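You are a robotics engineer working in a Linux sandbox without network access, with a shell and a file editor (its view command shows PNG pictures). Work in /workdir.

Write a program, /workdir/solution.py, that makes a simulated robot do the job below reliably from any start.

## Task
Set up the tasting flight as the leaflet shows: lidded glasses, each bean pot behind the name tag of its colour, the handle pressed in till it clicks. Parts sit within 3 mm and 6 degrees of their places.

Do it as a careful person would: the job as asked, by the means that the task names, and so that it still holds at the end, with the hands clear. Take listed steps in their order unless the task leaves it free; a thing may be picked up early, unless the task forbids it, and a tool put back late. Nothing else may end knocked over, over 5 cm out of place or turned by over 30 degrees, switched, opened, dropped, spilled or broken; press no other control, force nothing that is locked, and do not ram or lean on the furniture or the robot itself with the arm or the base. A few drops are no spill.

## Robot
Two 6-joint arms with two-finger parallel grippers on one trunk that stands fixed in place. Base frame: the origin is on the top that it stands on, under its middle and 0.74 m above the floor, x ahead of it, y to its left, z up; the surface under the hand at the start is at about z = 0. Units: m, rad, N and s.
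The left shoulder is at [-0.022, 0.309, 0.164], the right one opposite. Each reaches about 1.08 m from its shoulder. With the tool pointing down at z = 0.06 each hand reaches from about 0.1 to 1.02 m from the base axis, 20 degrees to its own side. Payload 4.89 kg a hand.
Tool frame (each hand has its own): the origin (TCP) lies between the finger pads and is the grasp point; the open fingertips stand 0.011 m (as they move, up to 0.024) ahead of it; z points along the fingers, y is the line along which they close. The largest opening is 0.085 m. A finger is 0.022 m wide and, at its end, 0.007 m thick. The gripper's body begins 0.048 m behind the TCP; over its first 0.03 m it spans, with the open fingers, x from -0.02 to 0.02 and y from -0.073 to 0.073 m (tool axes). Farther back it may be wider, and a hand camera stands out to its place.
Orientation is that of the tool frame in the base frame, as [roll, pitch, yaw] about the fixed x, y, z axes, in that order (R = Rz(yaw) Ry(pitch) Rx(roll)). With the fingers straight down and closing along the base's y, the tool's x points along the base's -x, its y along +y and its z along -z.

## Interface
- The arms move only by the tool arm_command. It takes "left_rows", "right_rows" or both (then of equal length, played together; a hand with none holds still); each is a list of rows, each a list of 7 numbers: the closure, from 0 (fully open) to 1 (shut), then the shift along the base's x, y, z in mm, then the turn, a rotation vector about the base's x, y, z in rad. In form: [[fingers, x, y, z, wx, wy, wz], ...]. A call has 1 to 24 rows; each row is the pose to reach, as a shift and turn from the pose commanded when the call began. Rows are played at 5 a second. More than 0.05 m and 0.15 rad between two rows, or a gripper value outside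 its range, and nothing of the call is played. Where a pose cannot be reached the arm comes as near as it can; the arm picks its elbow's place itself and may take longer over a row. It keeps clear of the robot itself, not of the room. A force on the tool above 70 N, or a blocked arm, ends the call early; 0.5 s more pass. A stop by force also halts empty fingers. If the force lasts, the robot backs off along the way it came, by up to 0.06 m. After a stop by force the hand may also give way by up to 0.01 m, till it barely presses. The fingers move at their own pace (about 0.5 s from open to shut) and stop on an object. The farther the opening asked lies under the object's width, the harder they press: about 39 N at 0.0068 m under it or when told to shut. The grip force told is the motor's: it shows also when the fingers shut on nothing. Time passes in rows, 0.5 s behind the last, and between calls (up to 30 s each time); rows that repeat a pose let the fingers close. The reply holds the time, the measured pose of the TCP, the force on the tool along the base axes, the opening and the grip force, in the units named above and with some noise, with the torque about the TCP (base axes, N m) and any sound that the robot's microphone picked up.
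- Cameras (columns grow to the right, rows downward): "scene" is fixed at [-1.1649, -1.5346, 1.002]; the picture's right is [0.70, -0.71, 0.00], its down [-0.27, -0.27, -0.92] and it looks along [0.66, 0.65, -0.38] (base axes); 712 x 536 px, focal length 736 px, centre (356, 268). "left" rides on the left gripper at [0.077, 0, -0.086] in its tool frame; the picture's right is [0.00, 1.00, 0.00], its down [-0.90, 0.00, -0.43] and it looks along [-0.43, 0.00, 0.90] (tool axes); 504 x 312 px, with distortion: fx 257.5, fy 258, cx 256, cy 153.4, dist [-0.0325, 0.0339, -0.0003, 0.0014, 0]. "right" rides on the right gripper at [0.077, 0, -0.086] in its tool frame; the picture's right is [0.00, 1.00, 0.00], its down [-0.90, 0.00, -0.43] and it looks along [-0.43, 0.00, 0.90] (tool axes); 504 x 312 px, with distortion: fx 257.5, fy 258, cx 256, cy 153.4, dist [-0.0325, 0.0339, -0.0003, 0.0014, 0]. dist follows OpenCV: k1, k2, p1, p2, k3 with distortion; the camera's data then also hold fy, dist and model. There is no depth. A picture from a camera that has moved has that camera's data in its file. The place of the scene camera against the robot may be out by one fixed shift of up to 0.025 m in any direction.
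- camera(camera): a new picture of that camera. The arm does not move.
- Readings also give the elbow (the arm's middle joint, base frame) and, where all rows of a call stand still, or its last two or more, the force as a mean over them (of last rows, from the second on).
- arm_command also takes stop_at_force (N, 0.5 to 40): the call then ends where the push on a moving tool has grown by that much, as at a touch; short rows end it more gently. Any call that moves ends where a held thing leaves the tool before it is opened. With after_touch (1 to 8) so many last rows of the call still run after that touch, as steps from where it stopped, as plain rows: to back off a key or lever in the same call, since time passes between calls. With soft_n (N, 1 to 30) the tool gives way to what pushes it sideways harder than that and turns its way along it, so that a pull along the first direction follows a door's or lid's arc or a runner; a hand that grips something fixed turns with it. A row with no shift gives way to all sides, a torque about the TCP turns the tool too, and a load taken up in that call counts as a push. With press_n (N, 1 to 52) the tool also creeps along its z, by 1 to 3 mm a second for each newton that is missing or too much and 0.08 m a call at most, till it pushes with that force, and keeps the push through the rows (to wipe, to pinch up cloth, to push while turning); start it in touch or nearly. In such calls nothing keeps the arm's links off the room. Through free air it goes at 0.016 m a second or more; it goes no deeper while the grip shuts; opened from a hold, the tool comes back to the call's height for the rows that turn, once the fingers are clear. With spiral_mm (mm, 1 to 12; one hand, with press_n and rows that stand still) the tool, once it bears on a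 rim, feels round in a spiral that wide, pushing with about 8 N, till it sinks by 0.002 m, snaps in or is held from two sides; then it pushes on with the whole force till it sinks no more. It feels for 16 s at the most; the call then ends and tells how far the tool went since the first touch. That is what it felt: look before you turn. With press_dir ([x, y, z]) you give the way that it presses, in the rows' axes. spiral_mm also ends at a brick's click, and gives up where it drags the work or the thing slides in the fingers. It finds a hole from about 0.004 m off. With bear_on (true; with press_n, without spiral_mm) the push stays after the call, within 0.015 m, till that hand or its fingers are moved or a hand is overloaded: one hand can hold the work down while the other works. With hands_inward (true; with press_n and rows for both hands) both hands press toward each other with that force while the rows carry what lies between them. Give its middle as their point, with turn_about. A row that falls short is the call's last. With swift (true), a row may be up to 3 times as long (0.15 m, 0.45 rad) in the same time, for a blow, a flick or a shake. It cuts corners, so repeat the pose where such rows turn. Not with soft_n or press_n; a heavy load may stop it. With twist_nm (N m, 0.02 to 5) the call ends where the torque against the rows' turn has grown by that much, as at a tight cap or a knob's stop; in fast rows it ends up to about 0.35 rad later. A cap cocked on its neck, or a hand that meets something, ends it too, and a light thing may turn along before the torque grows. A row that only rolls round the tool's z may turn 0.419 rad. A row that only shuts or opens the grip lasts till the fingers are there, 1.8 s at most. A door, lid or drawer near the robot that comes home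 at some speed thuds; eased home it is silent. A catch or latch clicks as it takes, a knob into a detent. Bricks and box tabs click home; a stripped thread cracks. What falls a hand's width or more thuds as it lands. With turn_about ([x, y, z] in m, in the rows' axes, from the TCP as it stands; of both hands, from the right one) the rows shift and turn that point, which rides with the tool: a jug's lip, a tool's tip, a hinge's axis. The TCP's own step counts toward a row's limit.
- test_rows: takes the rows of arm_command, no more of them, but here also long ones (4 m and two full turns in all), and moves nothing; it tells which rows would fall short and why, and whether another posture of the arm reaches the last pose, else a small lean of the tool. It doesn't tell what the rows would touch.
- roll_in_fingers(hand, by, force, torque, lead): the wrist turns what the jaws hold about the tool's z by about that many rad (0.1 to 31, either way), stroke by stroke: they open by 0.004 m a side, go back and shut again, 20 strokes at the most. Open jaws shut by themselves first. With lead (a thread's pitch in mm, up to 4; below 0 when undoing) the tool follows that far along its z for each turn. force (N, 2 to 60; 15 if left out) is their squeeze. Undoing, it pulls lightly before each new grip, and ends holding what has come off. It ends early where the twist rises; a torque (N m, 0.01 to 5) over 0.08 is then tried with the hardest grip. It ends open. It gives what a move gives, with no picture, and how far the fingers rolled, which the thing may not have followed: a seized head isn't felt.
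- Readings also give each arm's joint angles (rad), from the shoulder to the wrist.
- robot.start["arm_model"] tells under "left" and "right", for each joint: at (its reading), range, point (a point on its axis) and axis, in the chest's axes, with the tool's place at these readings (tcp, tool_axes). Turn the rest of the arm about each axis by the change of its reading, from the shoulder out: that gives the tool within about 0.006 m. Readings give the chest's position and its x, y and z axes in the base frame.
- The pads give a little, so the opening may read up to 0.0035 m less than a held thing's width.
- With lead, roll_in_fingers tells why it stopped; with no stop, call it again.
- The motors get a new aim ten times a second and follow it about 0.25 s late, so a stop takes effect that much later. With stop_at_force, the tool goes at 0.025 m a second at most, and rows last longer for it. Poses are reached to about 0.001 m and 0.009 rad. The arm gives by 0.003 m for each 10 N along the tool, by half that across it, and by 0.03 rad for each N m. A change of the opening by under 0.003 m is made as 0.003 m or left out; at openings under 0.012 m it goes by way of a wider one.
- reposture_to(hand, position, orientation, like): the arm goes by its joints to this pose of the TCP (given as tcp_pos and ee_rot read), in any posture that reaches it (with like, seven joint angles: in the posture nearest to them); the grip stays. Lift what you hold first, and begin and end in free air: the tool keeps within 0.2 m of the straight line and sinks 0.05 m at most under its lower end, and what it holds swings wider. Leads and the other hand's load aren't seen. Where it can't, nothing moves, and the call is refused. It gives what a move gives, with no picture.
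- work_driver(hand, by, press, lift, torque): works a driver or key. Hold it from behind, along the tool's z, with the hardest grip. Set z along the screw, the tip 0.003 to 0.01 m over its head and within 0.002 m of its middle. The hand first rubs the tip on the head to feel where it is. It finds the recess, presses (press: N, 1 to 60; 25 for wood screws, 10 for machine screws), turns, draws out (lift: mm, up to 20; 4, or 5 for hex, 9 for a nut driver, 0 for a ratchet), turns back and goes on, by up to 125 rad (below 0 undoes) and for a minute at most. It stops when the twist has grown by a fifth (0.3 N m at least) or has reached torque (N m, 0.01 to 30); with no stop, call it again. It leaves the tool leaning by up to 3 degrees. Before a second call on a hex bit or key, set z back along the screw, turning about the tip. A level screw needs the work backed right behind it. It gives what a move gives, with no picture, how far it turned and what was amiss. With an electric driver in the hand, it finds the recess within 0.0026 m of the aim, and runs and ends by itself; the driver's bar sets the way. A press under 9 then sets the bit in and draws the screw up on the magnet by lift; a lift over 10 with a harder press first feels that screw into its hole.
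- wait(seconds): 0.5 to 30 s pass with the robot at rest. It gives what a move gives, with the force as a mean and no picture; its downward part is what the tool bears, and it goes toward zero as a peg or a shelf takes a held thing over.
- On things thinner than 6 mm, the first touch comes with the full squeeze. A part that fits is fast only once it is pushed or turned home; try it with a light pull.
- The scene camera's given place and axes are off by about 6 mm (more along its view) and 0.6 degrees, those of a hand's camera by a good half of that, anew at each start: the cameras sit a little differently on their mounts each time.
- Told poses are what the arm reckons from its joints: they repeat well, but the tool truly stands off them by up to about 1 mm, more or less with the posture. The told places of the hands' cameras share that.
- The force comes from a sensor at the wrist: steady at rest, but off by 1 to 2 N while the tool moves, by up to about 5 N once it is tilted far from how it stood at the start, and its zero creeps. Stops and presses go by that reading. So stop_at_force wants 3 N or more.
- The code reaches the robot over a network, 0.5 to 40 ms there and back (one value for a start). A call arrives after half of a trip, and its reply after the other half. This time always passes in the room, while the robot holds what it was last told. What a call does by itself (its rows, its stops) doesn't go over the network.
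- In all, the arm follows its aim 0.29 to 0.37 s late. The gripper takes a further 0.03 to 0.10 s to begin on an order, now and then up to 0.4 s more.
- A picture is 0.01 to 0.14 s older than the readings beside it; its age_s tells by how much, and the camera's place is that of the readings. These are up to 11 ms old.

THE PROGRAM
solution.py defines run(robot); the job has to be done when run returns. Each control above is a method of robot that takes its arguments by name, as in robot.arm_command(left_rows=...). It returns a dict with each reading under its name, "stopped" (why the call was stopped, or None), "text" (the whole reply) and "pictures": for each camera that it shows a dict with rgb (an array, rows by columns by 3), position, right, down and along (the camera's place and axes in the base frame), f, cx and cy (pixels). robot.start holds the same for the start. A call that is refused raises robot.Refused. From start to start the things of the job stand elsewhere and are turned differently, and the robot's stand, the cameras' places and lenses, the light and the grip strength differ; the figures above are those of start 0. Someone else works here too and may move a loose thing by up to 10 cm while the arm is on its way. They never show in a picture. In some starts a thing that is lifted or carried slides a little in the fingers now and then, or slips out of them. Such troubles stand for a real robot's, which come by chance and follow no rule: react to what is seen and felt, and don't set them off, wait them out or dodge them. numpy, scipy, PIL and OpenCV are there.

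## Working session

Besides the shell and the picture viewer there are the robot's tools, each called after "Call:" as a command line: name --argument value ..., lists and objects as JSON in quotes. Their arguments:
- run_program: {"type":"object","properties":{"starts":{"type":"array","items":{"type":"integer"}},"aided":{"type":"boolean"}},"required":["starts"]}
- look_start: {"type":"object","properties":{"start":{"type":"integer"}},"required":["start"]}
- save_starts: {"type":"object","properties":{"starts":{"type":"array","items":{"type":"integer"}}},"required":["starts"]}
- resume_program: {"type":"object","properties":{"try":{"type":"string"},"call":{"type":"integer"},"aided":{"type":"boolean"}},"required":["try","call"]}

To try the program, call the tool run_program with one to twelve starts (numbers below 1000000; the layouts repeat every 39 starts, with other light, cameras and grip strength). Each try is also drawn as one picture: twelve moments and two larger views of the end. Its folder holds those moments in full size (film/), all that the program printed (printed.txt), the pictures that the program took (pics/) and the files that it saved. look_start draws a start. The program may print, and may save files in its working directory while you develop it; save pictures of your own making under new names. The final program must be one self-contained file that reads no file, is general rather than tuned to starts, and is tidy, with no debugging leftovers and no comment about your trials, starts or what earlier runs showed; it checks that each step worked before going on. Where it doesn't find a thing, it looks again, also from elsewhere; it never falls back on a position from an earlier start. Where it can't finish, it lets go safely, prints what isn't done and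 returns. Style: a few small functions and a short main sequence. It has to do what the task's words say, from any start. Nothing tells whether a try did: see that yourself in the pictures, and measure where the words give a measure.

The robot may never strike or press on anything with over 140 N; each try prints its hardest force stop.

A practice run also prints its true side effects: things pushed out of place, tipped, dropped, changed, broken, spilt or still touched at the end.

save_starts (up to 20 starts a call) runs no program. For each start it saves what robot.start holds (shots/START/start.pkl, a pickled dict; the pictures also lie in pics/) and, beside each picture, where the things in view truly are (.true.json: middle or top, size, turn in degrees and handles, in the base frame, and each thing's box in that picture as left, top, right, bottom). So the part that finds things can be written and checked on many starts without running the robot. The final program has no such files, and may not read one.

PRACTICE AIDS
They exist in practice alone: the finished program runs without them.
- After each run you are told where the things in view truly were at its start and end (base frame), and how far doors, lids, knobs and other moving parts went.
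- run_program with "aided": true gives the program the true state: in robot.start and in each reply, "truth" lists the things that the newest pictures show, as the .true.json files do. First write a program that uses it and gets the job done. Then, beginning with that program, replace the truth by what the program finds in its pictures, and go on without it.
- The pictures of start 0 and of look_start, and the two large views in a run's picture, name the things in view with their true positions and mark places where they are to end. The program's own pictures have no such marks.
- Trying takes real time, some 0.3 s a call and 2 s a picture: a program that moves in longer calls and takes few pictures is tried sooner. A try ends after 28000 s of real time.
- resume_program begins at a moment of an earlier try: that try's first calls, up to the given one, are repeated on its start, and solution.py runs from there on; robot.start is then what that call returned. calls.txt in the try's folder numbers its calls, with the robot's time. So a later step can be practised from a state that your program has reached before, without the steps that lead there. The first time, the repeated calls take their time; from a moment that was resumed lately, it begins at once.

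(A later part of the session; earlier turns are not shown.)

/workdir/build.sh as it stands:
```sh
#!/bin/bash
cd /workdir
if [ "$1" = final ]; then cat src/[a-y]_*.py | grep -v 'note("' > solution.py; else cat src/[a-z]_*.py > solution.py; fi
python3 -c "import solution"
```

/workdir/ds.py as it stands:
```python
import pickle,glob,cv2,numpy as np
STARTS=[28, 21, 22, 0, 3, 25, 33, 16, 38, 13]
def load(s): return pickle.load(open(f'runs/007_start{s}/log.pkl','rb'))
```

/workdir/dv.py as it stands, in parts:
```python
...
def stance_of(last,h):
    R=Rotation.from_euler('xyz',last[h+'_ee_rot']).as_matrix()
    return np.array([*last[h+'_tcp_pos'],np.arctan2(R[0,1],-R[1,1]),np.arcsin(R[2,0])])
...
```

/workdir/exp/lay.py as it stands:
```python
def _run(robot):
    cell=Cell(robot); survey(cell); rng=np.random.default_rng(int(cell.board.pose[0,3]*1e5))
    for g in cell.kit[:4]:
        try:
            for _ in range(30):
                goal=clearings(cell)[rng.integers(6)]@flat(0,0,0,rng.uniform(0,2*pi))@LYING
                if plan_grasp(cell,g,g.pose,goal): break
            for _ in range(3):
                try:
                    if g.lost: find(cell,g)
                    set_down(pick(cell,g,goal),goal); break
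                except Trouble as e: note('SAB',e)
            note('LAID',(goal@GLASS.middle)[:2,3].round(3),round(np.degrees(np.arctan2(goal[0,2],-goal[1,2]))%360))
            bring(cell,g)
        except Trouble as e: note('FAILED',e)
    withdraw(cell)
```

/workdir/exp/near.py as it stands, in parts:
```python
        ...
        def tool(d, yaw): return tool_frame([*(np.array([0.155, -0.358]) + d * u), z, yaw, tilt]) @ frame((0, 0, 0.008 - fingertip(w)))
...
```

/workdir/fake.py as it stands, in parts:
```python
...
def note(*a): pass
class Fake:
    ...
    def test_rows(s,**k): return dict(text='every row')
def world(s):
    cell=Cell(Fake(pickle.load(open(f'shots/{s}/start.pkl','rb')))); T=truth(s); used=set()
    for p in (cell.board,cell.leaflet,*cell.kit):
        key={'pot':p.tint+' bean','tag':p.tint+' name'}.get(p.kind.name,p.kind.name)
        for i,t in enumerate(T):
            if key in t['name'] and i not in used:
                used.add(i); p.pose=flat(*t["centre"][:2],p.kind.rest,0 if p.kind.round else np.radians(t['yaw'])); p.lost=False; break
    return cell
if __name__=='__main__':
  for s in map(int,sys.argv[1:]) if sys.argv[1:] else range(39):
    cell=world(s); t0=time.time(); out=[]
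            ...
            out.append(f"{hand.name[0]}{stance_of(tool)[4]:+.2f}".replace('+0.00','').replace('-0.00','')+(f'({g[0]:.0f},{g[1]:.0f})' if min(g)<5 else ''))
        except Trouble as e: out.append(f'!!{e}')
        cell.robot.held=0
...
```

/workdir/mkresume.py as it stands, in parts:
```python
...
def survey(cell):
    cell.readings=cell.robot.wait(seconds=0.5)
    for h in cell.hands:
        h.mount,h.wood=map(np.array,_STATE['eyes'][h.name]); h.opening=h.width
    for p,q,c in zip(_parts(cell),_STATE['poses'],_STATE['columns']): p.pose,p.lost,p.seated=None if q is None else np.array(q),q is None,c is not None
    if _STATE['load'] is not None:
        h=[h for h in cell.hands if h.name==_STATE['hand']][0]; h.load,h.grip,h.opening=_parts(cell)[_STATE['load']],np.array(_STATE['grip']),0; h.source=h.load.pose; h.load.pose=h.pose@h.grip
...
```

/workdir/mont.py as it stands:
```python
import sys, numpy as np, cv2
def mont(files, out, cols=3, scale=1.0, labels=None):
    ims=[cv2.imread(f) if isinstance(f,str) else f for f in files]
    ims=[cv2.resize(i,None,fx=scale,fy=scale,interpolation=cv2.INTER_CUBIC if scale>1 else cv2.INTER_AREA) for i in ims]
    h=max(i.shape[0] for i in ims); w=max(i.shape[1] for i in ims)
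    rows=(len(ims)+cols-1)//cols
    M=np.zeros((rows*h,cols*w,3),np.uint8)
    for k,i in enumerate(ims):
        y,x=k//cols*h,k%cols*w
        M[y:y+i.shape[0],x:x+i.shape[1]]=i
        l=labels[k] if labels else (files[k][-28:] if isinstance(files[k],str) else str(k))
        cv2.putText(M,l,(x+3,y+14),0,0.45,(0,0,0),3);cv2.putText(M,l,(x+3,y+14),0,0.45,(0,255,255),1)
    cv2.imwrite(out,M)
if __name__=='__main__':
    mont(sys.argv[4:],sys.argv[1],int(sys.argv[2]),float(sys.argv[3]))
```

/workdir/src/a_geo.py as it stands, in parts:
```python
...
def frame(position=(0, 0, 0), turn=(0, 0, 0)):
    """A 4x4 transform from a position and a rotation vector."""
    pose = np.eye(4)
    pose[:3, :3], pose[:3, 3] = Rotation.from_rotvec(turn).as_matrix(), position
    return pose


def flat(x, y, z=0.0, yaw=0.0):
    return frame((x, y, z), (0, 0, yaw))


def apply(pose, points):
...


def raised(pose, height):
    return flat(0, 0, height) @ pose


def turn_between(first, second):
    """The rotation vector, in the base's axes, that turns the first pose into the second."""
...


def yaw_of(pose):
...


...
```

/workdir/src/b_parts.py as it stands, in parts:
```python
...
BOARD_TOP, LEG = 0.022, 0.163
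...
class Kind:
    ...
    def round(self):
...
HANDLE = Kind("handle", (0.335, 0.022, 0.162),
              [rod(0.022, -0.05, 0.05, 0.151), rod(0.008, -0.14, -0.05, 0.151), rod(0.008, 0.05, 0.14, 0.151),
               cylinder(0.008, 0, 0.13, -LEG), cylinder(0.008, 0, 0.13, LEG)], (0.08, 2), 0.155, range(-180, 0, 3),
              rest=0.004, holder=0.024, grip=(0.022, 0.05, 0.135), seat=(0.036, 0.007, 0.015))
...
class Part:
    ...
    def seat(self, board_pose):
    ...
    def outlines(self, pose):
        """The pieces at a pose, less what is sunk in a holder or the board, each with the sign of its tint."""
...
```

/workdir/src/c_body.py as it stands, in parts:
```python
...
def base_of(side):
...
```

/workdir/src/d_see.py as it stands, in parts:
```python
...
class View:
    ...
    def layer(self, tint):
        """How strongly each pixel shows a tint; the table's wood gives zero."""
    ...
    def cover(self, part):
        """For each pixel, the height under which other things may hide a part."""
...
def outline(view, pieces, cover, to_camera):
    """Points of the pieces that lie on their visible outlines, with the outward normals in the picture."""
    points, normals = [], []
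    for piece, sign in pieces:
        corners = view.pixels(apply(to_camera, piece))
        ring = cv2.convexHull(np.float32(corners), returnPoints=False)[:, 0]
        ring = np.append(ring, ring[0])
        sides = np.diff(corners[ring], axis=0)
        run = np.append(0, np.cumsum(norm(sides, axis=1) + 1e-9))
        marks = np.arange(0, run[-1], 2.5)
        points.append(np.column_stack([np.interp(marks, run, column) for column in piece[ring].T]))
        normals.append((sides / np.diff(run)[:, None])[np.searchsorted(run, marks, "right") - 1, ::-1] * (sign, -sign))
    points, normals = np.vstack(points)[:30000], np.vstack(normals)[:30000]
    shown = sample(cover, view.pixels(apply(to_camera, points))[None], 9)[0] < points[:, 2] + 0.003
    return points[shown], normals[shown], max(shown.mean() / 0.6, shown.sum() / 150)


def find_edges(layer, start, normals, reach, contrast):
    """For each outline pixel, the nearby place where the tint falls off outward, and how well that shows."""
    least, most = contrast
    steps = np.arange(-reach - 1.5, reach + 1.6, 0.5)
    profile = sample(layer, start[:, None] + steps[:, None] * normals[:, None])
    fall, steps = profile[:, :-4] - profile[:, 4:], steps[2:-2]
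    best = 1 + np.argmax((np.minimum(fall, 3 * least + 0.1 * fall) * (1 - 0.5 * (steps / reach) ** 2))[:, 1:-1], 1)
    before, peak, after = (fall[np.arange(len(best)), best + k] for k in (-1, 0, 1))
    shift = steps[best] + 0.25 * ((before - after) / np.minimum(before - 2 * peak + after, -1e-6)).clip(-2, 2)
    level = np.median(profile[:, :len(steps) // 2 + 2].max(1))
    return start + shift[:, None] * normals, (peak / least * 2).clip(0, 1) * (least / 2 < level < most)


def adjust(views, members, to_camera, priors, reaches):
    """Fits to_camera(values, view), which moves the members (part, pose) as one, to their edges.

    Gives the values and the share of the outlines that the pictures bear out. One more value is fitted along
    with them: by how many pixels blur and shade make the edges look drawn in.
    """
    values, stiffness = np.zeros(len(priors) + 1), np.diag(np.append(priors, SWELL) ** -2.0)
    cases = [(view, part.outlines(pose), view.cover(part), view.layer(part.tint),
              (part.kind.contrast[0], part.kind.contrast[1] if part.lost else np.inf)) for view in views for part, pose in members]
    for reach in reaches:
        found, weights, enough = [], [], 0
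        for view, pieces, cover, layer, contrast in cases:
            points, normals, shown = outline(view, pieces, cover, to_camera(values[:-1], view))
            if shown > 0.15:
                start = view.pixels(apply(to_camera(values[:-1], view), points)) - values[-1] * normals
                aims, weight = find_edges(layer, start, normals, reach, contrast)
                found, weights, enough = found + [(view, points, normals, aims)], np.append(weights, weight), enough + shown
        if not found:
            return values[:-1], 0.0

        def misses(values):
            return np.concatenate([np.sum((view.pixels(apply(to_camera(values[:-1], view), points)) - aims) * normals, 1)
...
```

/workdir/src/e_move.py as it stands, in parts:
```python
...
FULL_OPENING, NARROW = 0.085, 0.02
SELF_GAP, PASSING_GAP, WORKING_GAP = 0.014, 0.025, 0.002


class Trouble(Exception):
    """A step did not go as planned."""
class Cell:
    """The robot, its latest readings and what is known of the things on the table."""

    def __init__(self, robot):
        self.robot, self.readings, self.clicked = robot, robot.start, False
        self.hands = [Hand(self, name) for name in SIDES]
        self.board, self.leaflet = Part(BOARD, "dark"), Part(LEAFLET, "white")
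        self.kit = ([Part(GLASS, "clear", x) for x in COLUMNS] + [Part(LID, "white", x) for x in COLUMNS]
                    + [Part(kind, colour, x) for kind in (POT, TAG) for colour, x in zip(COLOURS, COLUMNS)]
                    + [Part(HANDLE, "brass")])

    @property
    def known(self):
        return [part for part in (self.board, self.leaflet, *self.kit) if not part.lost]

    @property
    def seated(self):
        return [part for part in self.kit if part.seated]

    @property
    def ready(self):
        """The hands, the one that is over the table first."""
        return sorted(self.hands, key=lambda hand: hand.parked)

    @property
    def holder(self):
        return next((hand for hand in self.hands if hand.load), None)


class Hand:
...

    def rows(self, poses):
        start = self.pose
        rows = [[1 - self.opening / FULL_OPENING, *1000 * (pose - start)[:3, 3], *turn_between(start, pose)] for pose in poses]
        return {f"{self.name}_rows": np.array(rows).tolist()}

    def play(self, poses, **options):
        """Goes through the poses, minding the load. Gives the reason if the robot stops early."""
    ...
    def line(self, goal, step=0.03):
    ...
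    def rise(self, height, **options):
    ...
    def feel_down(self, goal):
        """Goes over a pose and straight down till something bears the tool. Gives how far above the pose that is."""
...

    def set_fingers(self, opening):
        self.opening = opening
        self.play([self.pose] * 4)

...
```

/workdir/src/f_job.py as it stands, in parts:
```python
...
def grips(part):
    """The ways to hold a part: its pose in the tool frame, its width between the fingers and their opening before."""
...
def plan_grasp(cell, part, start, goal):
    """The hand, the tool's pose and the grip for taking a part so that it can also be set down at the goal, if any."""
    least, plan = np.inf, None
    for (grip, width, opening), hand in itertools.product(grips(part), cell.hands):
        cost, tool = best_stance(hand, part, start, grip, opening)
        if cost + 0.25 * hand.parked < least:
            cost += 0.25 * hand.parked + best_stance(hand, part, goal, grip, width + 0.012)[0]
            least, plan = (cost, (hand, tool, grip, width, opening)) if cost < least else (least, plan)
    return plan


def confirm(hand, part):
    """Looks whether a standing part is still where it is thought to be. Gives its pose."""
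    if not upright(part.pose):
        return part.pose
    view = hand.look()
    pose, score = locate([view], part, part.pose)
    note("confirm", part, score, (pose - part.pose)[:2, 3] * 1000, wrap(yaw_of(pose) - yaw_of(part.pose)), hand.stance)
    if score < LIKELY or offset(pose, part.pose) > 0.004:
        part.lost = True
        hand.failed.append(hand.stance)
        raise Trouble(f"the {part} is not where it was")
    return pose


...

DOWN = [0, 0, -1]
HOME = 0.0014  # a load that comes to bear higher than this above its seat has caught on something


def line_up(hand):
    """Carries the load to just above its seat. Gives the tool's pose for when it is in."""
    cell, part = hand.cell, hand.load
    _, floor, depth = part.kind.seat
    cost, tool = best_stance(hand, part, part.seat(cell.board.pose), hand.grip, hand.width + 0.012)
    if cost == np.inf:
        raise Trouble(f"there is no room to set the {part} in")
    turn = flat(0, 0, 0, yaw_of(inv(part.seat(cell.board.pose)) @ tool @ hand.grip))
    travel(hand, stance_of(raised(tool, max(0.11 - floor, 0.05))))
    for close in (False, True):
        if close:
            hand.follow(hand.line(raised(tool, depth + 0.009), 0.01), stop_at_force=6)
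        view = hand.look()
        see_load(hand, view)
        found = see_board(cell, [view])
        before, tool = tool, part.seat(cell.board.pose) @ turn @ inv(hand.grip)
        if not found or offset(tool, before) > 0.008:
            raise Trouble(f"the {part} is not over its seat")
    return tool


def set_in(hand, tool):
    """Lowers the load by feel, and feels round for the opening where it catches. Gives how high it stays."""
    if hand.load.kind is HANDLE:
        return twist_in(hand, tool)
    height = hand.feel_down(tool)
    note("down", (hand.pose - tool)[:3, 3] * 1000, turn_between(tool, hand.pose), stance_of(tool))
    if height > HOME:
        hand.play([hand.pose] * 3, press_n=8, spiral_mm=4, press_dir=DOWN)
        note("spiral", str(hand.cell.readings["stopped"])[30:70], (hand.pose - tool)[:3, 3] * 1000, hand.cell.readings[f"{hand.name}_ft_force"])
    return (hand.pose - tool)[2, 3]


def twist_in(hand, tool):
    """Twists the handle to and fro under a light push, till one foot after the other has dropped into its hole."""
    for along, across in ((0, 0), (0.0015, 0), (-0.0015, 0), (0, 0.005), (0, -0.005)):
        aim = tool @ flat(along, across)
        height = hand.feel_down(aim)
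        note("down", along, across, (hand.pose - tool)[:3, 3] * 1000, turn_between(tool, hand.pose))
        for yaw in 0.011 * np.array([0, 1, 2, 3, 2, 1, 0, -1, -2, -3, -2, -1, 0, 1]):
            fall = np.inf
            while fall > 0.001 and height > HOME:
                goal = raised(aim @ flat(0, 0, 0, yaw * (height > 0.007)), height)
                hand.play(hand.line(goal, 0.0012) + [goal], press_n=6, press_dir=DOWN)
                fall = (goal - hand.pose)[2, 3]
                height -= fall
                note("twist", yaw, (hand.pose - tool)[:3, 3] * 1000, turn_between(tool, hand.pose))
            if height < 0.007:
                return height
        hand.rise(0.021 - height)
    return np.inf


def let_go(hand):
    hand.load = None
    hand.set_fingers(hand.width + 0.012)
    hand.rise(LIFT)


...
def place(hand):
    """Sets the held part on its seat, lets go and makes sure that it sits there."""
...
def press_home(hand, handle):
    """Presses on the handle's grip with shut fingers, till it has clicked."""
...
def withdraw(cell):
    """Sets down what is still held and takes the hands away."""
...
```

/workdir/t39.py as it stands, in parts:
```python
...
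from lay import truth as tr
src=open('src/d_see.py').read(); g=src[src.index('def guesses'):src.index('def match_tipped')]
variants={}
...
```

View /workdir/v/a.png

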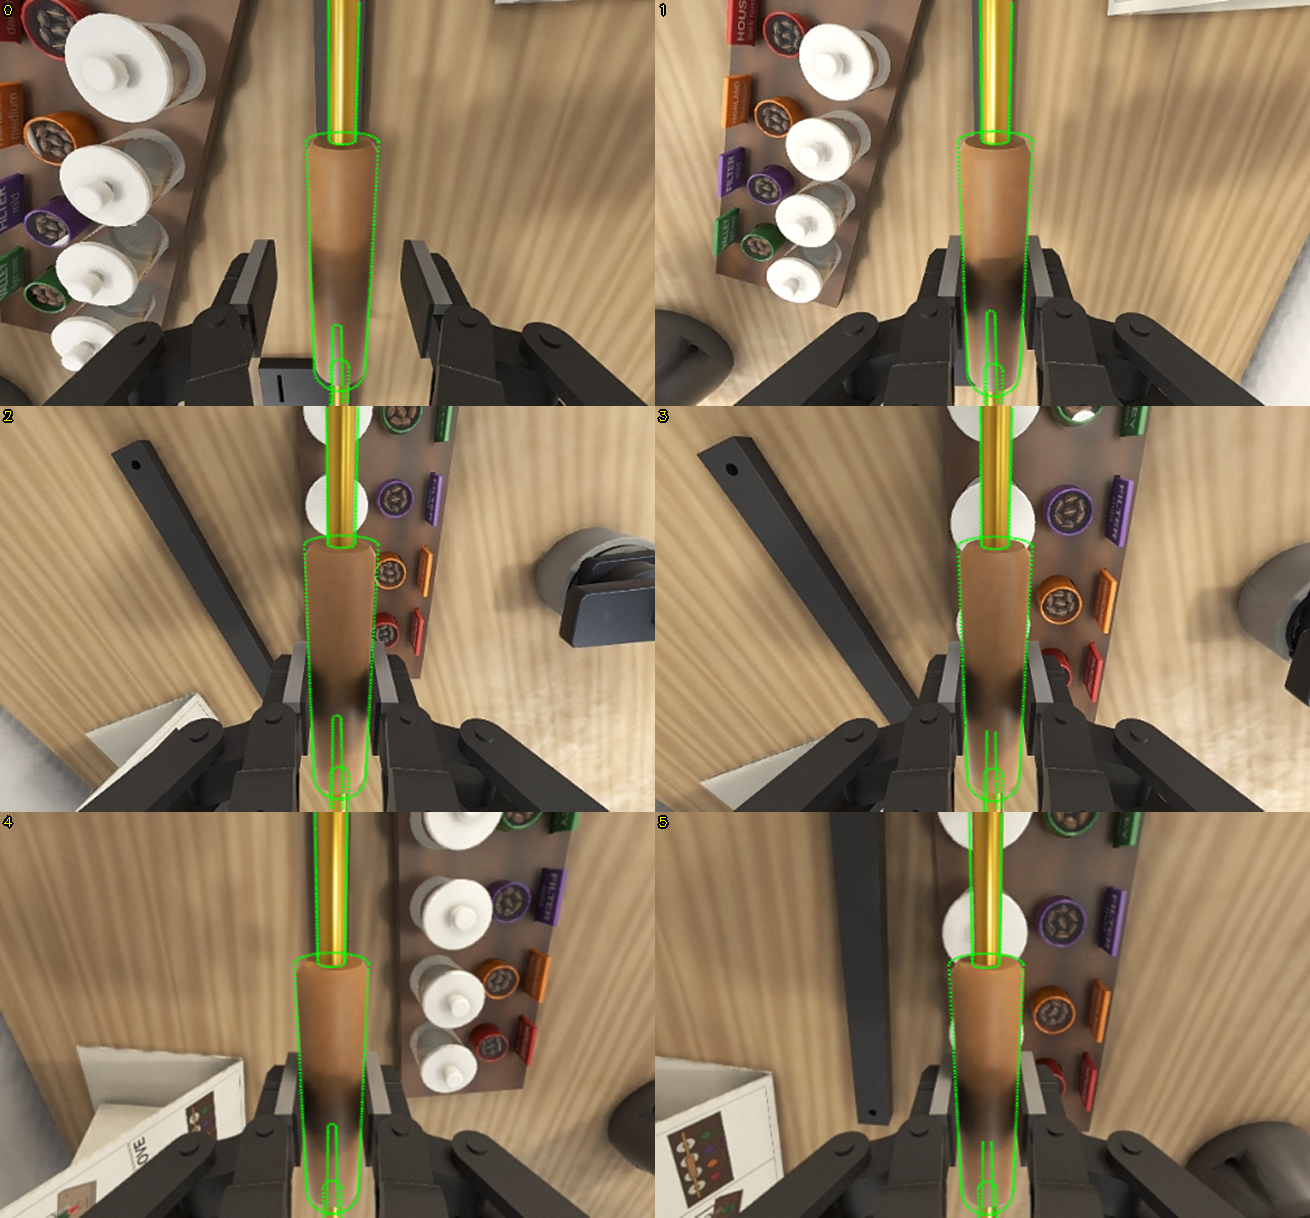

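```bash
cd /workdir && cat > t47.py <<'E'
from dv import *
import sys
D=pickle.load(open('runs/'+sys.argv[1]+'/log.pkl','rb')); t0,t1=map(float,sys.argv[2:4]); ref=None
for n,k,r in D['calls']:
    if t0<=r['time']<=t1:
        h='left' if 'left_rows' in k else 'right'; T=frame(r[h+'_tcp_pos'],Rotation.from_euler('xyz',r[h+'_ee_rot']).as_rotvec())
        F=T[:3,:3].T@r[h+'_ft_force']; M=T[:3,:3].T@r[h+'_wrist_torque']
        if ref is None: ref=(T,F,M)
        d=inv(ref[0])@T
        print('%.0f'%r['time'],(d[:3,3]*1000).round(1),(Rotation.from_matrix(d[:3,:3]).as_rotvec()*1000).round().astype(int),(F-ref[1]).round(1),(M-ref[2]).round(2),r[h+'_grip_width'],round(r[h+'_grip_force']))
E
python3 t47.py 020_start73 790 856 | tr -s ' '; echo; python3 t47.py 018_start35 724 750 | tr -s ' '
```

```text
791 [0. 0. 0.] [0 0 0] [0. 0. 0.] [0. 0. 0.] 0.0216 40
794 [-0.2 1.3 7.8] [ 5 9 -9] [-0.2 0.3 -0.1] [0.03 0.01 0.01] 0.0216 40
795 [-0.6 0.7 8.5] [ 3 9 -9] [-1.5 0.4 -3.7] [ 0.03 0.2 -0.06] 0.0216 40
797 [-0.5 0.7 8.5] [ 3 9 -9] [ 0.3 0.6 -4.9] [ 0.01 0.01 -0.25] 0.0216 39
799 [-0.6 0.8 8.6] [ 0 5 19] [ 0.2 0.4 -4.8] [-0.02 0.01 -0.28] 0.0216 40
800 [-0.1 1.1 8.6] [ 1 6 24] [-1.7 -0. -4.2] [ 0.11 0.07 -0.2 ] 0.0216 40
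802 [-0.2 0.6 8.6] [-2 5 22] [-0.8 0.4 -4.1] [ 0.03 0.2 -0.1 ] 0.0216 40
803 [-0.1 0.7 8.6] [ 0 5 19] [-0.1 0.5 -4.6] [0.01 0.04 0.24] 0.0216 40
806 [-0.2 0.2 8.6] [ 3 7 -16] [-0.3 0.8 -5.1] [0.03 0.12 0.35] 0.0216 39
807 [-0.5 0.6 8.7] [ 5 9 -18] [ 1.1 0.2 -4.9] [0.09 0.07 0.28] 0.0216 40
808 [-0.5 0.9 8.7] [ 8 7 -27] [-2.3 0.1 -7.1] [0.04 0.05 0.31] 0.0216 40
810 [-0. 1.5 9.7] [ -4 7 -46] [-2.5 0.1 -2. ] [0.02 0.06 0.3 ] 0.0216 40
811 [-0.9 0. 10.4] [ -7 11 -46] [-4.1 1.1 -3.8] [-0.06 0.2 0.07] 0.0216 40
813 [-1.3 1.4 11. ] [ 3 5 -39] [-5.9 1.1 -3.9] [-0.04 0.19 -0.16] 0.0216 40
815 [-1.1 0.8 11. ] [ 3 2 -30] [-6.6 1.6 -5.8] [-0.13 -0.1 -0.53] 0.0219 40
817 [ 0.3 0.1 10.7] [ 6 4 -9] [-3.1 1.2 -6.5] [-0.11 -0.11 -0.5 ] 0.0219 39
819 [ 0.1 0.8 11. ] [ 0 10 0] [-4.8 1. -3.4] [-0.1 -0.27 -0.58] 0.0219 40
820 [1.4 0.7 5.6] [ 3 17 21] [-0.1 0.4 0.6] [0.05 0.01 0.03] 0.0216 39
822 [ 0.5 0.4 10.1] [ 1 4 -8] [-1.9 0.5 1.1] [ 0.03 -0.11 -0.01] 0.0216 40
823 [ 0.4 0.7 10.8] [ 1 4 -8] [-4.9 0.9 -8.3] [ 0.01 0.21 -0. ] 0.0216 40
824 [ 0.5 0.6 10.8] [ 2 4 -4] [-6. -0.1 -4.6] [ 0.12 -0.21 -0.41] 0.0216 40
826 [ 0.7 1.1 10.8] [1 5 3] [-8.4 0.5 -4.6] [-0.01 -0.21 -0.55] 0.0219 40
828 [ 1.2 1. 10.9] [-4 10 22] [-7.1 1.4 -5. ] [-0.08 -0.15 -0.78] 0.0219 40
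830 [ 1.3 0.8 10.9] [ 3 3 22] [-6.6 2. -4.9] [-0.19 -0.14 -0.56] 0.0219 40
832 [ 1.5 0.2 10.8] [ 5 5 12] [-7. 1.2 -4.8] [-0.08 -0.07 -0.17] 0.0219 40
834 [ 1.4 0.7 11. ] [ 7 11 4] [-7.2 0.7 -4.3] [ 0.1 -0.17 0.12] 0.0216 40
836 [ 1.4 0.4 11. ] [ 3 10 -6] [-7.5 -0.4 -4.4] [ 0.2 -0.11 0.5 ] 0.0216 40
838 [ 1.3 0.4 11.3] [ -2 9 -21] [-5.3 -0.5 -4.5] [ 0.2 -0.1 0.69] 0.0219 40
840 [ 1.2 1.3 12.7] [ 3 6 -56] [-3.3 0.2 -3.2] [0.13 0.03 0.42] 0.0216 41
842 [ 1.2 0.5 12.8] [ -3 7 -51] [-4.5 1.1 -8.1] [-0.04 0.12 0.06] 0.0216 40
844 [ 1.1 1. 13. ] [ -2 7 -41] [-4.9 0.9 -5.6] [-0.02 0.12 -0.28] 0.0216 40
846 [ 1.2 1.4 13.4] [ -2 7 -34] [-4.3 0.9 -5.7] [-0.05 0.1 -0.67] 0.0216 40
848 [ 1.1 0.9 13.3] [ 2 2 -7] [-3.9 2.5 -5.4] [-0.24 -0.12 -0.83] 0.0219 40
850 [ 1.2 0.7 13.3] [ 3 2 -3] [-6. 1.9 -5. ] [-0.17 -0.06 -0.88] 0.0219 39
850 [2.8 0.4 6.3] [ 5 9 26] [-0.3 0.4 0.3] [ 0.02 -0. -0.01] 0.0216 40
852 [-0.5 0.4 5.7] [ 5 12 5] [ 1.5 1.6 -0.4] [-0.02 -0.05 -0.12] 0.0216 40
853 [ 0. -0.3 6.4] [10 9 -4] [ 7.4 0. -6.3] [0.18 0.11 0.14] 0.0216 40
855 [-1.6 1.1 4.9] [ 3 16 -1] [ 9.6 0.1 -7.4] [0.19 0.21 0.16] 0.0216 40

725 [ 0. -0. 0.] [0 0 0] [0. 0. 0.] [0. 0. 0.] 0.0217 37
728 [1.1 0.3 9. ] [9 2 0] [ 0.5 -0.1 -0.3] [-0.03 -0.06 -0.01] 0.0217 38
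729 [0.2 0.2 9.4] [7 5 3] [ 4.1 0.1 -9.5] [ 0.02 -0.22 -0.17] 0.0217 38
731 [ 0.2 -0.3 9.4] [2 5 5] [ 1.7 -0.5 -7.3] [ 0.14 0.05 -0.24] 0.0217 38
733 [ 0.6 0.2 11.3] [ 2 0 33] [ 0.9 0.1 -2.3] [ 0.15 -0.09 -0.22] 0.0217 38
734 [ 0.9 0.3 11.7] [ 2 -1 31] [ 3.3 0.4 -6.7] [ 0.09 -0.06 -0.02] 0.0217 38
735 [ 0.8 0.1 11.7] [ 0 -1 31] [ 6.3 0.5 -8.3] [ 0.04 -0.1 -0.06] 0.0217 37
737 [ 0.8 0.1 11.7] [ 4 4 29] [ 5.5 1.1 -5.2] [-0.04 -0.28 -0.05] 0.0217 38
739 [ 0.7 -0.1 11.7] [ 2 6 22] [ 4.7 0.9 -5.4] [-0.03 -0.08 0.38] 0.0217 38
740 [ 0.8 -0.2 12. ] [ 7 5 10] [ 5.6 0.4 -4.9] [0.08 0.08 0.59] 0.022 38
742 [ 0.5 0. 12. ] [ 5 4 -2] [ 8.2 0.7 -5.9] [-0.02 0.09 0.8 ] 0.022 38
744 [-1.5 0. 13.4] [ 2 -1 -25] [ 1. 0.7 -1.9] [-0.14 0.12 0.67] 0.022 38
746 [ 0.3 -0.5 15.6] [ 2 -3 -23] [-0.8 0.2 -0.8] [ 0.07 -0.14 0.62] 0.022 38
747 [ 1.1 0.2 19. ] [ 10 2 -21] [ 0.3 -0. -1.6] [ 0.12 -0.2 0.6 ] 0.022 37
749 [-0.3 0.3 23.2] [ 4 6 -11] [-3.5 -0.6 -6.1] [0.01 0.08 0.11] 0.0217 38
```

```bash
cd /workdir && grep -h -B1 "spiral" runs/018_*/notes.txt runs/020_*/notes.txt | grep -v "^--" | sed 's/it sank.*fro/S/; s/[][]/ /g' | paste - - | awk '{printf "%s t%d h%.1f -> ", $2, $15-$1, $6; for(i=NF-5;i<=NF-3;i++) printf "%.1f ", $i; printf "| "} END {print ""}'; grep -B8 -m1 "TROUBLE lid" runs/020_start69/notes.txt | cut -c1-260; python3 - <<'E'
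import pickle,numpy as np
D=pickle.load(open('runs/020_start69/log.pkl','rb'))
for n,k,r in D['calls']:
    if 378<=r['time']<=397: print(r['time'],list(k),r['left_tcp_pos'],r['left_joint angles'],r['left_elbow'],r.get('heard'))
import cv2
a=[cv2.imread(f'runs/020_start69/film/{n}.png') for n in ('10_384s','11_436s')]; print(a[0].shape); cv2.imwrite('v/a.png',np.hstack(a))
E
```

```text
p29 t8 h2.6 -> 0.5 0.3 -0.3 | p39 t18 h4.1 -> -0.2 0.4 4.0 | p53 t6 h2.5 -> -0.4 -1.2 -0.0 | p113 t17 h4.9 -> -3.3 -1.2 4.5 | p119 t4 h11.7 -> -0.2 -0.7 -0.0 | p19 t9 h2.9 -> -0.4 0.9 -0.4 | p41 t10 h3.1 -> -0.1 0.0 0.3 | p71 t4 h7.4 -> 0.5 -0.4 -0.1 | p95 t18 h10.9 -> -4.9 0.3 -0.2 | p101 t7 h10.4 -> -2.1 -1.6 -0.1 | p107 t8 h10.5 -> -1.7 -0.5 -0.2 | p113 t6 h10.5 -> -3.0 0.7 0.4 | p31 t5 h2.5 -> -0.2 -0.9 -0.1 | p30 t8 h2.6 -> 0.1 -1.4 0.2 | p31 t6 h3.0 -> -1.4 0.3 0.1 | p25 t9 h2.9 -> 0.0 -1.4 -0.1 | p91 t6 h11.7 -> -0.6 0.8 -0.3 | p97 t6 h3.0 -> 0.8 -1.3 2.9 | p37 t18 h2.7 -> -2.4 8.9 -0.3 | p67 t5 h7.2 -> -0.2 1.1 0.0 | p91 t18 h10.8 -> 3.4 6.6 -0.1 | p25 t10 h2.9 -> -0.9 -2.7 -0.1 | p67 t9 h7.1 -> -0.9 -3.5 0.2 | p85 t5 h9.2 -> 0.9 -1.7 0.1 | p103 t18 h16.1 -> 2.9 -6.0 5.5 | p67 t2 h7.3 -> 0.7 0.6 -0.1 | p91 t5 h12.0 -> 0.6 1.7 -0.1 | 
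[371 p67] load 0.855 [0.2127 0.9436 0.    ] 0.87 [0.0879 0.8721 0.3354]
[374 p68] load 0.888 [-0.2653 -0.1617  0.    ] 0.889 [-0.3989 -0.1535  0.3349]
[374 p68] board 0.919 [0.4446 0.3336] -0.00287
[376 p69] load 0.881 [-0.4746 -0.0689  0.    ] 0.899 [-0.5674 -0.0569  0.2136]
[376 p69] board 0.894 [-0.2606 -0.0603] -0.000166
[380 p69] down [-0.0899 -0.2678  0.1077] [-0.0044  0.0024 -0.0005] [0.2855 0.252  0.1032 3.0425 0.    ]
[383 p70] board 0.929 [-0.0428  0.0268] 0.00012
[383 p70] check lid 0.976 [-0.0097  0.0034]
[386 p70] TROUBLE lid the left hand did not arrive: stopped in row 8 (left hand): the arm was blocked (upper arm on something outside); the commanded pose is now the measured one
379.5 ['left_rows', 'stop_at_force'] [0.2854, 0.2517, 0.1033] [0.138, -0.468, 0.0, 2.567, 2.1, 1.566, 0.04] [-0.1301, 0.4391, 0.5441] None
381.1 ['left_rows'] [0.2854, 0.2517, 0.1032] [0.138, -0.466, 0.0, 2.567, 2.1, 1.566, 0.04] [-0.1301, 0.4391, 0.5441] None
382.8 ['left_rows'] [0.285, 0.2517, 0.1835] [0.14, -0.585, 0.0, 2.396, 1.81, 1.566, 0.04] [-0.173, 0.446, 0.5181] None
386.5 ['left_rows'] [0.4294, 0.3946, 0.1301] [-0.305, -0.197, 0.0, 2.325, 2.107, 1.566, -0.009] [-0.0172, 0.3883, 0.5809] None
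388.1 ['left_rows'] [0.4298, 0.3947, 0.2098] [-0.305, -0.298, 0.0, 2.171, 1.855, 1.566, -0.005] [-0.0569, 0.3761, 0.57] None
390.9 ['left_rows'] [0.4361, 0.4057, 0.1871] [-0.33, -0.26, 0.0, 2.21, 1.934, 1.566, 0.089] [-0.0409, 0.3781, 0.575] None
392.1 ['left_rows'] [0.4363, 0.4057, 0.2401] [-0.33, -0.304, 0.0, 2.096, 1.777, 1.566, 0.089] [-0.058, 0.3719, 0.5699] None
395.6 ['left_rows'] [0.4403, 0.4155, 0.2075] [-0.349, -0.271, 0.0, 2.162, 1.881, 1.569, -0.044] [-0.0442, 0.3748, 0.5741] None
396.6 ['left_rows'] [0.4401, 0.4149, 0.2403] [-0.347, -0.297, 0.0, 2.091, 1.785, 1.569, -0.038] [-0.0541, 0.3709, 0.5709] None
(400, 640, 3)
```

View /workdir/v/a.png

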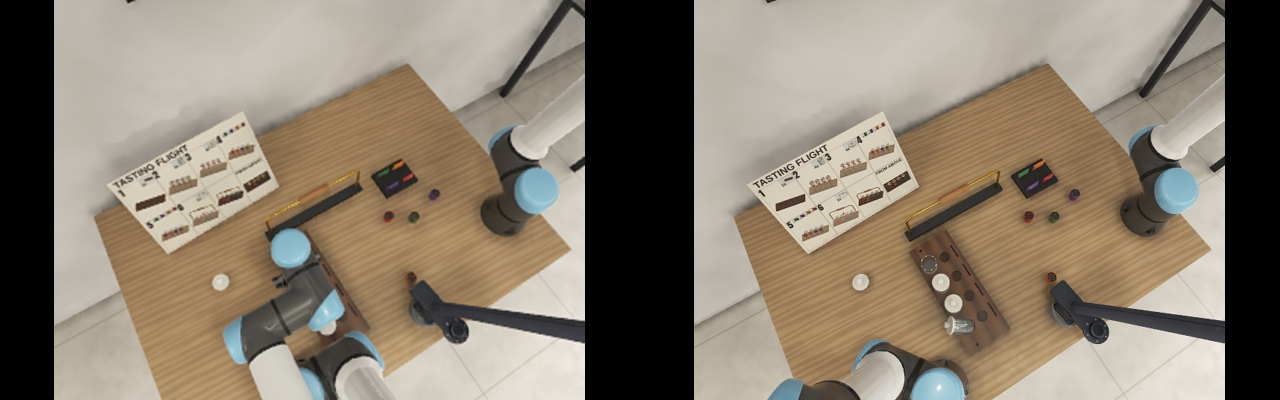

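```bash
cd /workdir && cat > t48.py <<'E'
from fake import *
for s in range(39):
    c=world(s); b=c.board.pose
    for side in (1,-1):
        B=base_of(side)[:2]
        l=min(norm(p.seat(b)[:2,3]-B) for p in c.kit[4:8]); h=min(norm(apply(b,(x,.036,0))[:2]-B) for x in np.linspace(-LEG,LEG,30))
        if h<0.27: print(s,side,'lid %.3f handle %.3f'%(l,h))
E
python3 t48.py; grep -c "blocked" runs/0*/printed.txt | grep -v ":0"; grep -h "confirm handle" runs/020_start72/notes.txt | head -1; tail -12 runs/020_start72/calls.txt | cut -c1-80 | head -4
```

```text
9 1 lid 0.275 handle 0.248
11 -1 lid 0.301 handle 0.243
13 -1 lid 0.263 handle 0.206
19 1 lid 0.301 handle 0.246
25 1 lid 0.204 handle 0.203
30 1 lid 0.178 handle 0.153
33 -1 lid 0.205 handle 0.204
34 -1 lid 0.310 handle 0.262
35 1 lid 0.263 handle 0.207
runs/011_start15/printed.txt:1
runs/017_start26/printed.txt:1
runs/020_start69/printed.txt:10
[684 p114] confirm handle 0.725 [-0.4035 -0.1141] -0.00211 [ 0.4753 -0.2045  0.243  -1.612   0.002 ]
492 726.4 s test_rows
493 730.6 s arm_command
494 730.7 s camera
495 730.7 s test_rows
```

```bash
cd /workdir && python3 - <<'E'
def sub(path, a, b):
    s = open(path).read(); assert s.count(a) == 1, (path, a, s.count(a)); open(path, 'w').write(s.replace(a, b))
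M, J, S = 'src/e_move.py', 'src/f_job.py', 'src/d_see.py'
# less evidence is needed to check a known thing than to find a lost one
sub(S, """    \"\"\"Points of the pieces that lie on their visible outlines, with the outward normals in the picture.\"\"\"""",
       """    \"\"\"Points of the pieces that lie on their visible outlines, the outward normals in the picture, and the visible share.\"\"\"""")
sub(S, "max(shown.mean() / 0.6, shown.sum() / 150)", "shown.mean()")
sub(S, """    cases = [(view, part.outlines(pose), view.cover(part), view.layer(part.tint),
              (part.kind.contrast[0], part.kind.contrast[1] if part.lost else np.inf)) for view in views for part, pose in members]
""", """    cases = [(view, part, part.outlines(pose), view.cover(part), view.layer(part.tint)) for view in views for part, pose in members]
""")
sub(S, """        for view, pieces, cover, layer, contrast in cases:
            points, normals, shown = outline(view, pieces, cover, to_camera(values[:-1], view))
""", """        for view, part, pieces, cover, layer in cases:
            points, normals, share = outline(view, pieces, cover, to_camera(values[:-1], view))
            shown = max(share / 0.6, len(points) / (150 if part.lost else 70))
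""")
sub(S, "find_edges(layer, start, normals, reach, contrast)\n", "find_edges(layer, start, normals, reach, part)\n")
sub(S, """def find_edges(layer, start, normals, reach, contrast):
    \"\"\"For each outline pixel, the nearby place where the tint falls off outward, and how well that shows.\"\"\"
    least, most = contrast
""", """def find_edges(layer, start, normals, reach, part):
    \"\"\"For each outline pixel, the nearby place where the part's tint falls off outward, and how well that shows.\"\"\"
    least, most = part.kind.contrast if part.lost else (part.kind.contrast[0], np.inf)
""")
sub(M, """        \"\"\"The hands, the one that is over the table first.\"\"\"
        return sorted(self.hands, key=lambda hand: hand.parked)
""", """        \"\"\"The hands that are free to move, the one that is over the table first.\"\"\"
        free = [hand for hand in self.hands if not any(hand.barred_by(part, part.pose) for part in self.seated)]
        return sorted(free, key=lambda hand: hand.parked)
""")
sub(M, """    @property
    def stance(self):
""", """    @property
    def force(self):
        return np.array(self.cell.readings[f"{self.name}_ft_force"])

    @property
    def stance(self):
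""")
sub(M, """    def rows(self, poses):
""", """    def barred_by(self, part, pose):
        \"\"\"Whether a part at this pose stands in the sweep of the arm's shoulder.\"\"\"
        ridge = [(x * (part.kind is HANDLE), 0, part.kind.size[2]) for x in np.linspace(-LEG, LEG, 15)]
        x, y, z = (apply(pose, ridge) - base_of(self.side)).T
        return np.hypot(np.maximum(np.hypot(x, y) - 0.145, 0), z).min() < 0.09

    def rows(self, poses):
""")
sub(M, """    def set_fingers(self, opening):
""", """    def sink(self, goal, force):
        \"\"\"Goes over a pose while pushing down, till the tool sinks no more. Gives how far above the pose that is.\"\"\"
        height, before = (self.pose - goal)[2, 3], np.inf
        while HOME < height < before - 0.001:
            self.play(self.line(raised(goal, height), 0.0012) + [raised(goal, height)] * 2, press_n=force, press_dir=DOWN)
            height, before = (self.pose - goal)[2, 3], height
        return height

    def set_fingers(self, opening):
""")
sub(M, """SELF_GAP, PASSING_GAP, WORKING_GAP = 0.014, 0.025, 0.002
""", """SELF_GAP, PASSING_GAP, WORKING_GAP = 0.014, 0.025, 0.002
DOWN = [0, 0, -1]
HOME = 0.0014  # a load that comes to bear higher than this above its seat has caught on something
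""")
sub(J, """
DOWN = [0, 0, -1]
HOME = 0.0014  # a load that comes to bear higher than this above its seat has caught on something
""", "")
sub(J, """    least, plan = np.inf, None
    for (grip, width, opening), hand in itertools.product(grips(part), cell.hands):
""", """    least, plan, hands = np.inf, None, [hand for hand in cell.ready if not hand.barred_by(part, goal)]
    for (grip, width, opening), hand in itertools.product(grips(part), hands):
""")
sub(J, """            raise Trouble(f"the {part} is not over its seat")
""", """            hand.failed.append(hand.stance)
            raise Trouble(f"the {part} is not over its seat")
""")
s = open(J).read(); a, b = s.index("    height = hand.feel_down(tool)\n    note(\"down\", (hand"), s.index("def let_go")
s = s[:a] + '''    hand.feel_down(tool)
    note("down", (hand.pose - tool)[:3, 3] * 1000, turn_between(tool, hand.pose), stance_of(tool))
    if hand.sink(tool, 8) > HOME:
        note("sunk", (hand.pose - tool)[:3, 3] * 1000)
        hand.play([hand.pose] * 3, press_n=8, spiral_mm=4, press_dir=DOWN)
        note("spiral", str(hand.cell.readings["stopped"])[30:70], (hand.pose - tool)[:3, 3] * 1000, hand.force)
    return (hand.pose - tool)[2, 3]


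def twist_in(hand, tool):
    """Twists the handle to and fro under a light push till one foot drops into its hole, then swings it about that foot."""
    for along in (0, 0.0015, -0.0015, 0.003, -0.003):
        aim, unloaded, pivot = tool @ flat(along, 0), hand.force, 0
        hand.feel_down(aim)
        note("down", along, (hand.pose - tool)[:3, 3] * 1000, turn_between(tool, hand.pose))
        for step in np.repeat((0, 0.012, -0.012, 0.012), (1, 4, 8, 7)):
            aim = aim @ flat(0, -pivot * step, 0, step)
            height = hand.sink(aim, 6)
            if height < 0.007:
                return height
            lean, _, push = (hand.force - unloaded) @ tool[:3, :3]
            if abs(lean) > max(3, 0.7 * abs(push)):  # the foot that still bears on the board pushes the hand toward the other
                pivot = np.sign(lean) * LEG
            note("twist", yaw_of(inv(tool) @ aim), height * 1000, lean, push, pivot, hand.cell.readings[f"{hand.name}_wrist_torque"] @ tool[:3, :3])
        hand.rise(0.023 - height)
    return np.inf


''' + s[b:]
open(J, 'w').write(s)
s = open('fake.py').read()
s = s.replace("""def world(s):
""", """def world(s):
    if isinstance(s,str):
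        cell=Cell(Fake(pickle.load(open(f'shots/{int(s.split("start")[1])%39}/start.pkl','rb'))))
        l=next(l for l in pickle.load(open(f'runs/{s}/log.pkl','rb'))['log'] if all(p is not None for p in l['poses']))
        for p,q in zip((cell.board,cell.leaflet,*cell.kit),l['poses']): p.pose,p.lost=q,False
        return cell
""").replace("map(int,sys.argv[1:])", "[int(a) if a.isdigit() else a for a in sys.argv[1:]]").replace("except Trouble as e: out.append(f'!!{e}')", "except (Trouble,TypeError) as e: out.append(f'!!{str(e)[:30]}')")
open('fake.py', 'w').write(s)
E
./build.sh; cat mkresume.py; python3 fake.py 020_start69 020_start72 018_start35 018_start52 25
```

```text
"""mkresume.py RUN_startS picture_index [extra.py]: builds a solution.py that goes on from that picture; prints the call number."""
import sys,pickle,subprocess,base64,os
run,i=sys.argv[1],int(sys.argv[2])
D=pickle.load(open(f'runs/{run}/log.pkl','rb')); l=D['log'][i]
calls=[int(x.split()[0]) for x in open(f'runs/{run}/calls.txt') if x.split()[-1]=='camera']
calls=calls[-len(D['log']):]
print('call',calls[i],'hand',l['hand'],'load',l['load'],'time',l['last']['time'])
L=lambda a: None if a is None else a.tolist()
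state=dict(eyes={h:(L(m),L(w)) for h,(m,w) in D['eyes'].items()},poses=[L(p) for p in l['poses']],columns=l['columns'],hand=l['hand'],load=l['load'],grip=L(l['grip']))
subprocess.run('./build.sh')
open('solution.py','a').write(f'''
_STATE={state!r}
def survey(cell):
    cell.readings=cell.robot.wait(seconds=0.5)
    for h in cell.hands:
        h.mount,h.wood=map(np.array,_STATE['eyes'][h.name]); h.opening=h.width
    for p,q,c in zip(_parts(cell),_STATE['poses'],_STATE['columns']): p.pose,p.lost,p.seated=None if q is None else np.array(q),q is None,c is not None
    if _STATE['load'] is not None:
        h=[h for h in cell.hands if h.name==_STATE['hand']][0]; h.load,h.grip,h.opening=_parts(cell)[_STATE['load']],np.array(_STATE['grip']),0; h.source=h.load.pose; h.load.pose=h.pose@h.grip
'''+(open(sys.argv[3]).read() if sys.argv[3:] else ''))
020_start69 l+0.45 l+0.15 l l r-0.45 r-0.15 r r-0.60 r r-0.45 r-0.15 r r(14,4) r(23,4) r(14,4) r+0.15(24,3) r 18.0 255
020_start72 l l l l l l l l r r+0.30 r+0.15 r+0.75 r(14,4) r(23,4) r(14,4) r(23,4) l 24.8 265
018_start35 l-0.30 l+0.30 l+0.15 l+0.15 l l l l l l+0.15 l+0.15 l l(14,4) l(22,4) l(14,4) l(23,4) r 25.8 277
018_start52 l+0.15 r r r r r l l r r-0.60 r+0.15 r+0.45 r(14,4) r(23,4) r(14,4) r(23,4) l 25.2 311
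25 l+0.45 l+0.45 l+0.15 l+0.15 l l l l l+0.15 l+0.15 r-0.15 l l(14,4) l(23,4) l(23,4) - - 24.6 215
```

```bash
cd /workdir && python3 - <<'E'
s=open('src/e_move.py').read()
a="if not any(hand.barred_by(part, part.pose) for part in self.seated)]"
assert a in s
s=s.replace("        free = [hand for hand in self.hands "+a, "        free = [hand for hand in self.hands if not (hand.parked and any(hand.barred_by(part, part.pose) for part in self.seated))]")
open('src/e_move.py','w').write(s)
E
cat > exp/tw.py <<'E'

def _run(robot):
    cell = Cell(robot); survey(cell); hand = cell.holder
    for a, e, w in ((0, 0, 0), (0, 0.005, 0), (0, -0.005, 0), (0.0005, 0.003, 0.015), (-0.0005, -0.007, 0), (0.002, 0.002, -0.01), (-0.002, 0, 0.02), (0, 0.0015, 0)):
        tool = line_up(hand); t0 = cell.readings["time"]; b = cell.board.pose
        h = twist_in(hand, tool @ flat(a, e, 0, w))
        note("TRIAL", a, e, w, "height", h * 1000, "took", cell.readings["time"] - t0, b[:2, 3])
        hand.rise(0.03)
    place(hand); press_home(hand, cell.kit[-1]); withdraw(cell)
E
python3 mkresume.py 020_start73 120 exp/tw.py
```

```text
call 522 hand right load 18 time 786.9
```

Call:
resume_program --try "020_start73" --call 522

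```text
start 73: the program ran to its end; ended at 1181 s after 243 calls; force stops 0; side effects: none; picture: runs/021_start73/film.png
truly, at the start (base frame, m): flight board middle [0.233, -0.069, 0.011], turned -98.0 degrees; tasting glass middle [0.078, 0.169, 0.03], turned -78.0 degrees; aroma lid middle [0.303, 0.213, 0.014], turned 175.0 degrees; red bean pot middle [0.321, -0.287, 0.016], turned -77.0 degrees; red name tag middle [0.429, -0.349, 0.023], turned -75.0 degrees; tasting glass middle [0.021, 0.236, 0.03], turned -62.0 degrees; aroma lid middle [0.253, 0.285, 0.014], turned -54.0 degrees; orange name tag middle [0.483, -0.334, 0.023], turned -75.0 degrees; tasting glass middle [0.166, 0.174, 0.03], turned -71.0 degrees; aroma lid middle [0.38, 0.257, 0.014], turned -85.0 degrees; purple bean pot middle [0.364, -0.392, 0.016], turned 74.0 degrees; purple name tag middle [0.413, -0.287, 0.023], turned -75.0 degrees; tasting glass middle [0.12, 0.258, 0.03], turned -52.0 degrees; aroma lid middle [0.347, 0.347, 0.014], turned 68.0 degrees; green bean pot middle [0.193, -0.385, 0.016], turned 87.0 degrees; green name tag middle [0.467, -0.273, 0.023], turned -75.0 degrees
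truly, at the end (base frame, m): flight board middle [0.233, -0.08, 0.011], turned -97.0 degrees; tasting glass middle [0.264, -0.118, 0.042], turned -47.0 degrees; aroma lid middle [0.264, -0.117, 0.079], turned 101.0 degrees; red bean pot middle [0.228, 0.027, 0.029], turned -89.0 degrees; red name tag middle [0.192, 0.032, 0.03], turned -97.0 degrees; tasting glass middle [0.282, 0.021, 0.042], turned -132.0 degrees; aroma lid middle [0.273, -0.048, 0.079], turned -115.0 degrees; orange bean pot middle [0.22, -0.042, 0.029], turned 95.0 degrees; orange name tag middle [0.184, -0.038, 0.03], turned -97.0 degrees; tasting glass middle [0.256, -0.188, 0.042], turned -78.0 degrees; aroma lid middle [0.281, 0.02, 0.079], turned -113.0 degrees; purple bean pot middle [0.211, -0.112, 0.029], turned 84.0 degrees; purple name tag middle [0.175, -0.107, 0.03], turned -97.0 degrees; tasting glass middle [0.272, -0.049, 0.042], turned -63.0 degrees; aroma lid middle [0.255, -0.187, 0.079], turned -29.0 degrees; green bean pot middle [0.201, -0.181, 0.029], turned -131.0 degrees
[832 p2] TRIAL 0 0 0 height 1.4 took 38.8 [ 0.2329 -0.0767]
[873 p4] TRIAL 0 0.005 0 height 4.2 took 32.9 [ 0.233  -0.0763]
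[920 p6] TRIAL 0 -0.005 0 height -2.47e-05 took 39.8 [ 0.2327 -0.0769]
[957 p8] TRIAL 0.0005 0.003 0.015 height 1.7 took 29.9 [ 0.2328 -0.0769]
[1047 p10] TRIAL -0.0005 -0.007 0 height 7 took 82.6 [ 0.2336 -0.078 ]
[1059 p12] TRIAL 0.002 0.002 -0.01 height 6.8 took 4.8 [ 0.2334 -0.0775]
[1071 p14] TRIAL -0.002 0 0.02 height 6.8 took 5 [ 0.2335 -0.0779]
[1083 p16] TRIAL 0 0.0015 0 height 6.7 took 4.9 [ 0.2336 -0.0778]
[1099 p19] DOUBT handle
[1112 p22] BOARD AGAIN 0.113
[1127 p25] BOARD AGAIN 0.161
[1166 p28] BOARD AGAIN 0.129
Traceback (most recent call last):
  File "solution.py", line 1193, in run
    try: _run(_Spy(robot))
         ~~~~^^^^^^^^^^^^^
  File "solution.py", line 1215, in _run
    place(hand); press_home(hand, cell.kit[-1]); withdraw(cell)
    ~~~~~^^^^^^
  File "solution.py", line 1087, in place
    raise Trouble(f"the {part} does not sit right")
<run_path>.Trouble: the handle does not sit right

left 1 real 1432 cpu 22 sim 1180.9
```

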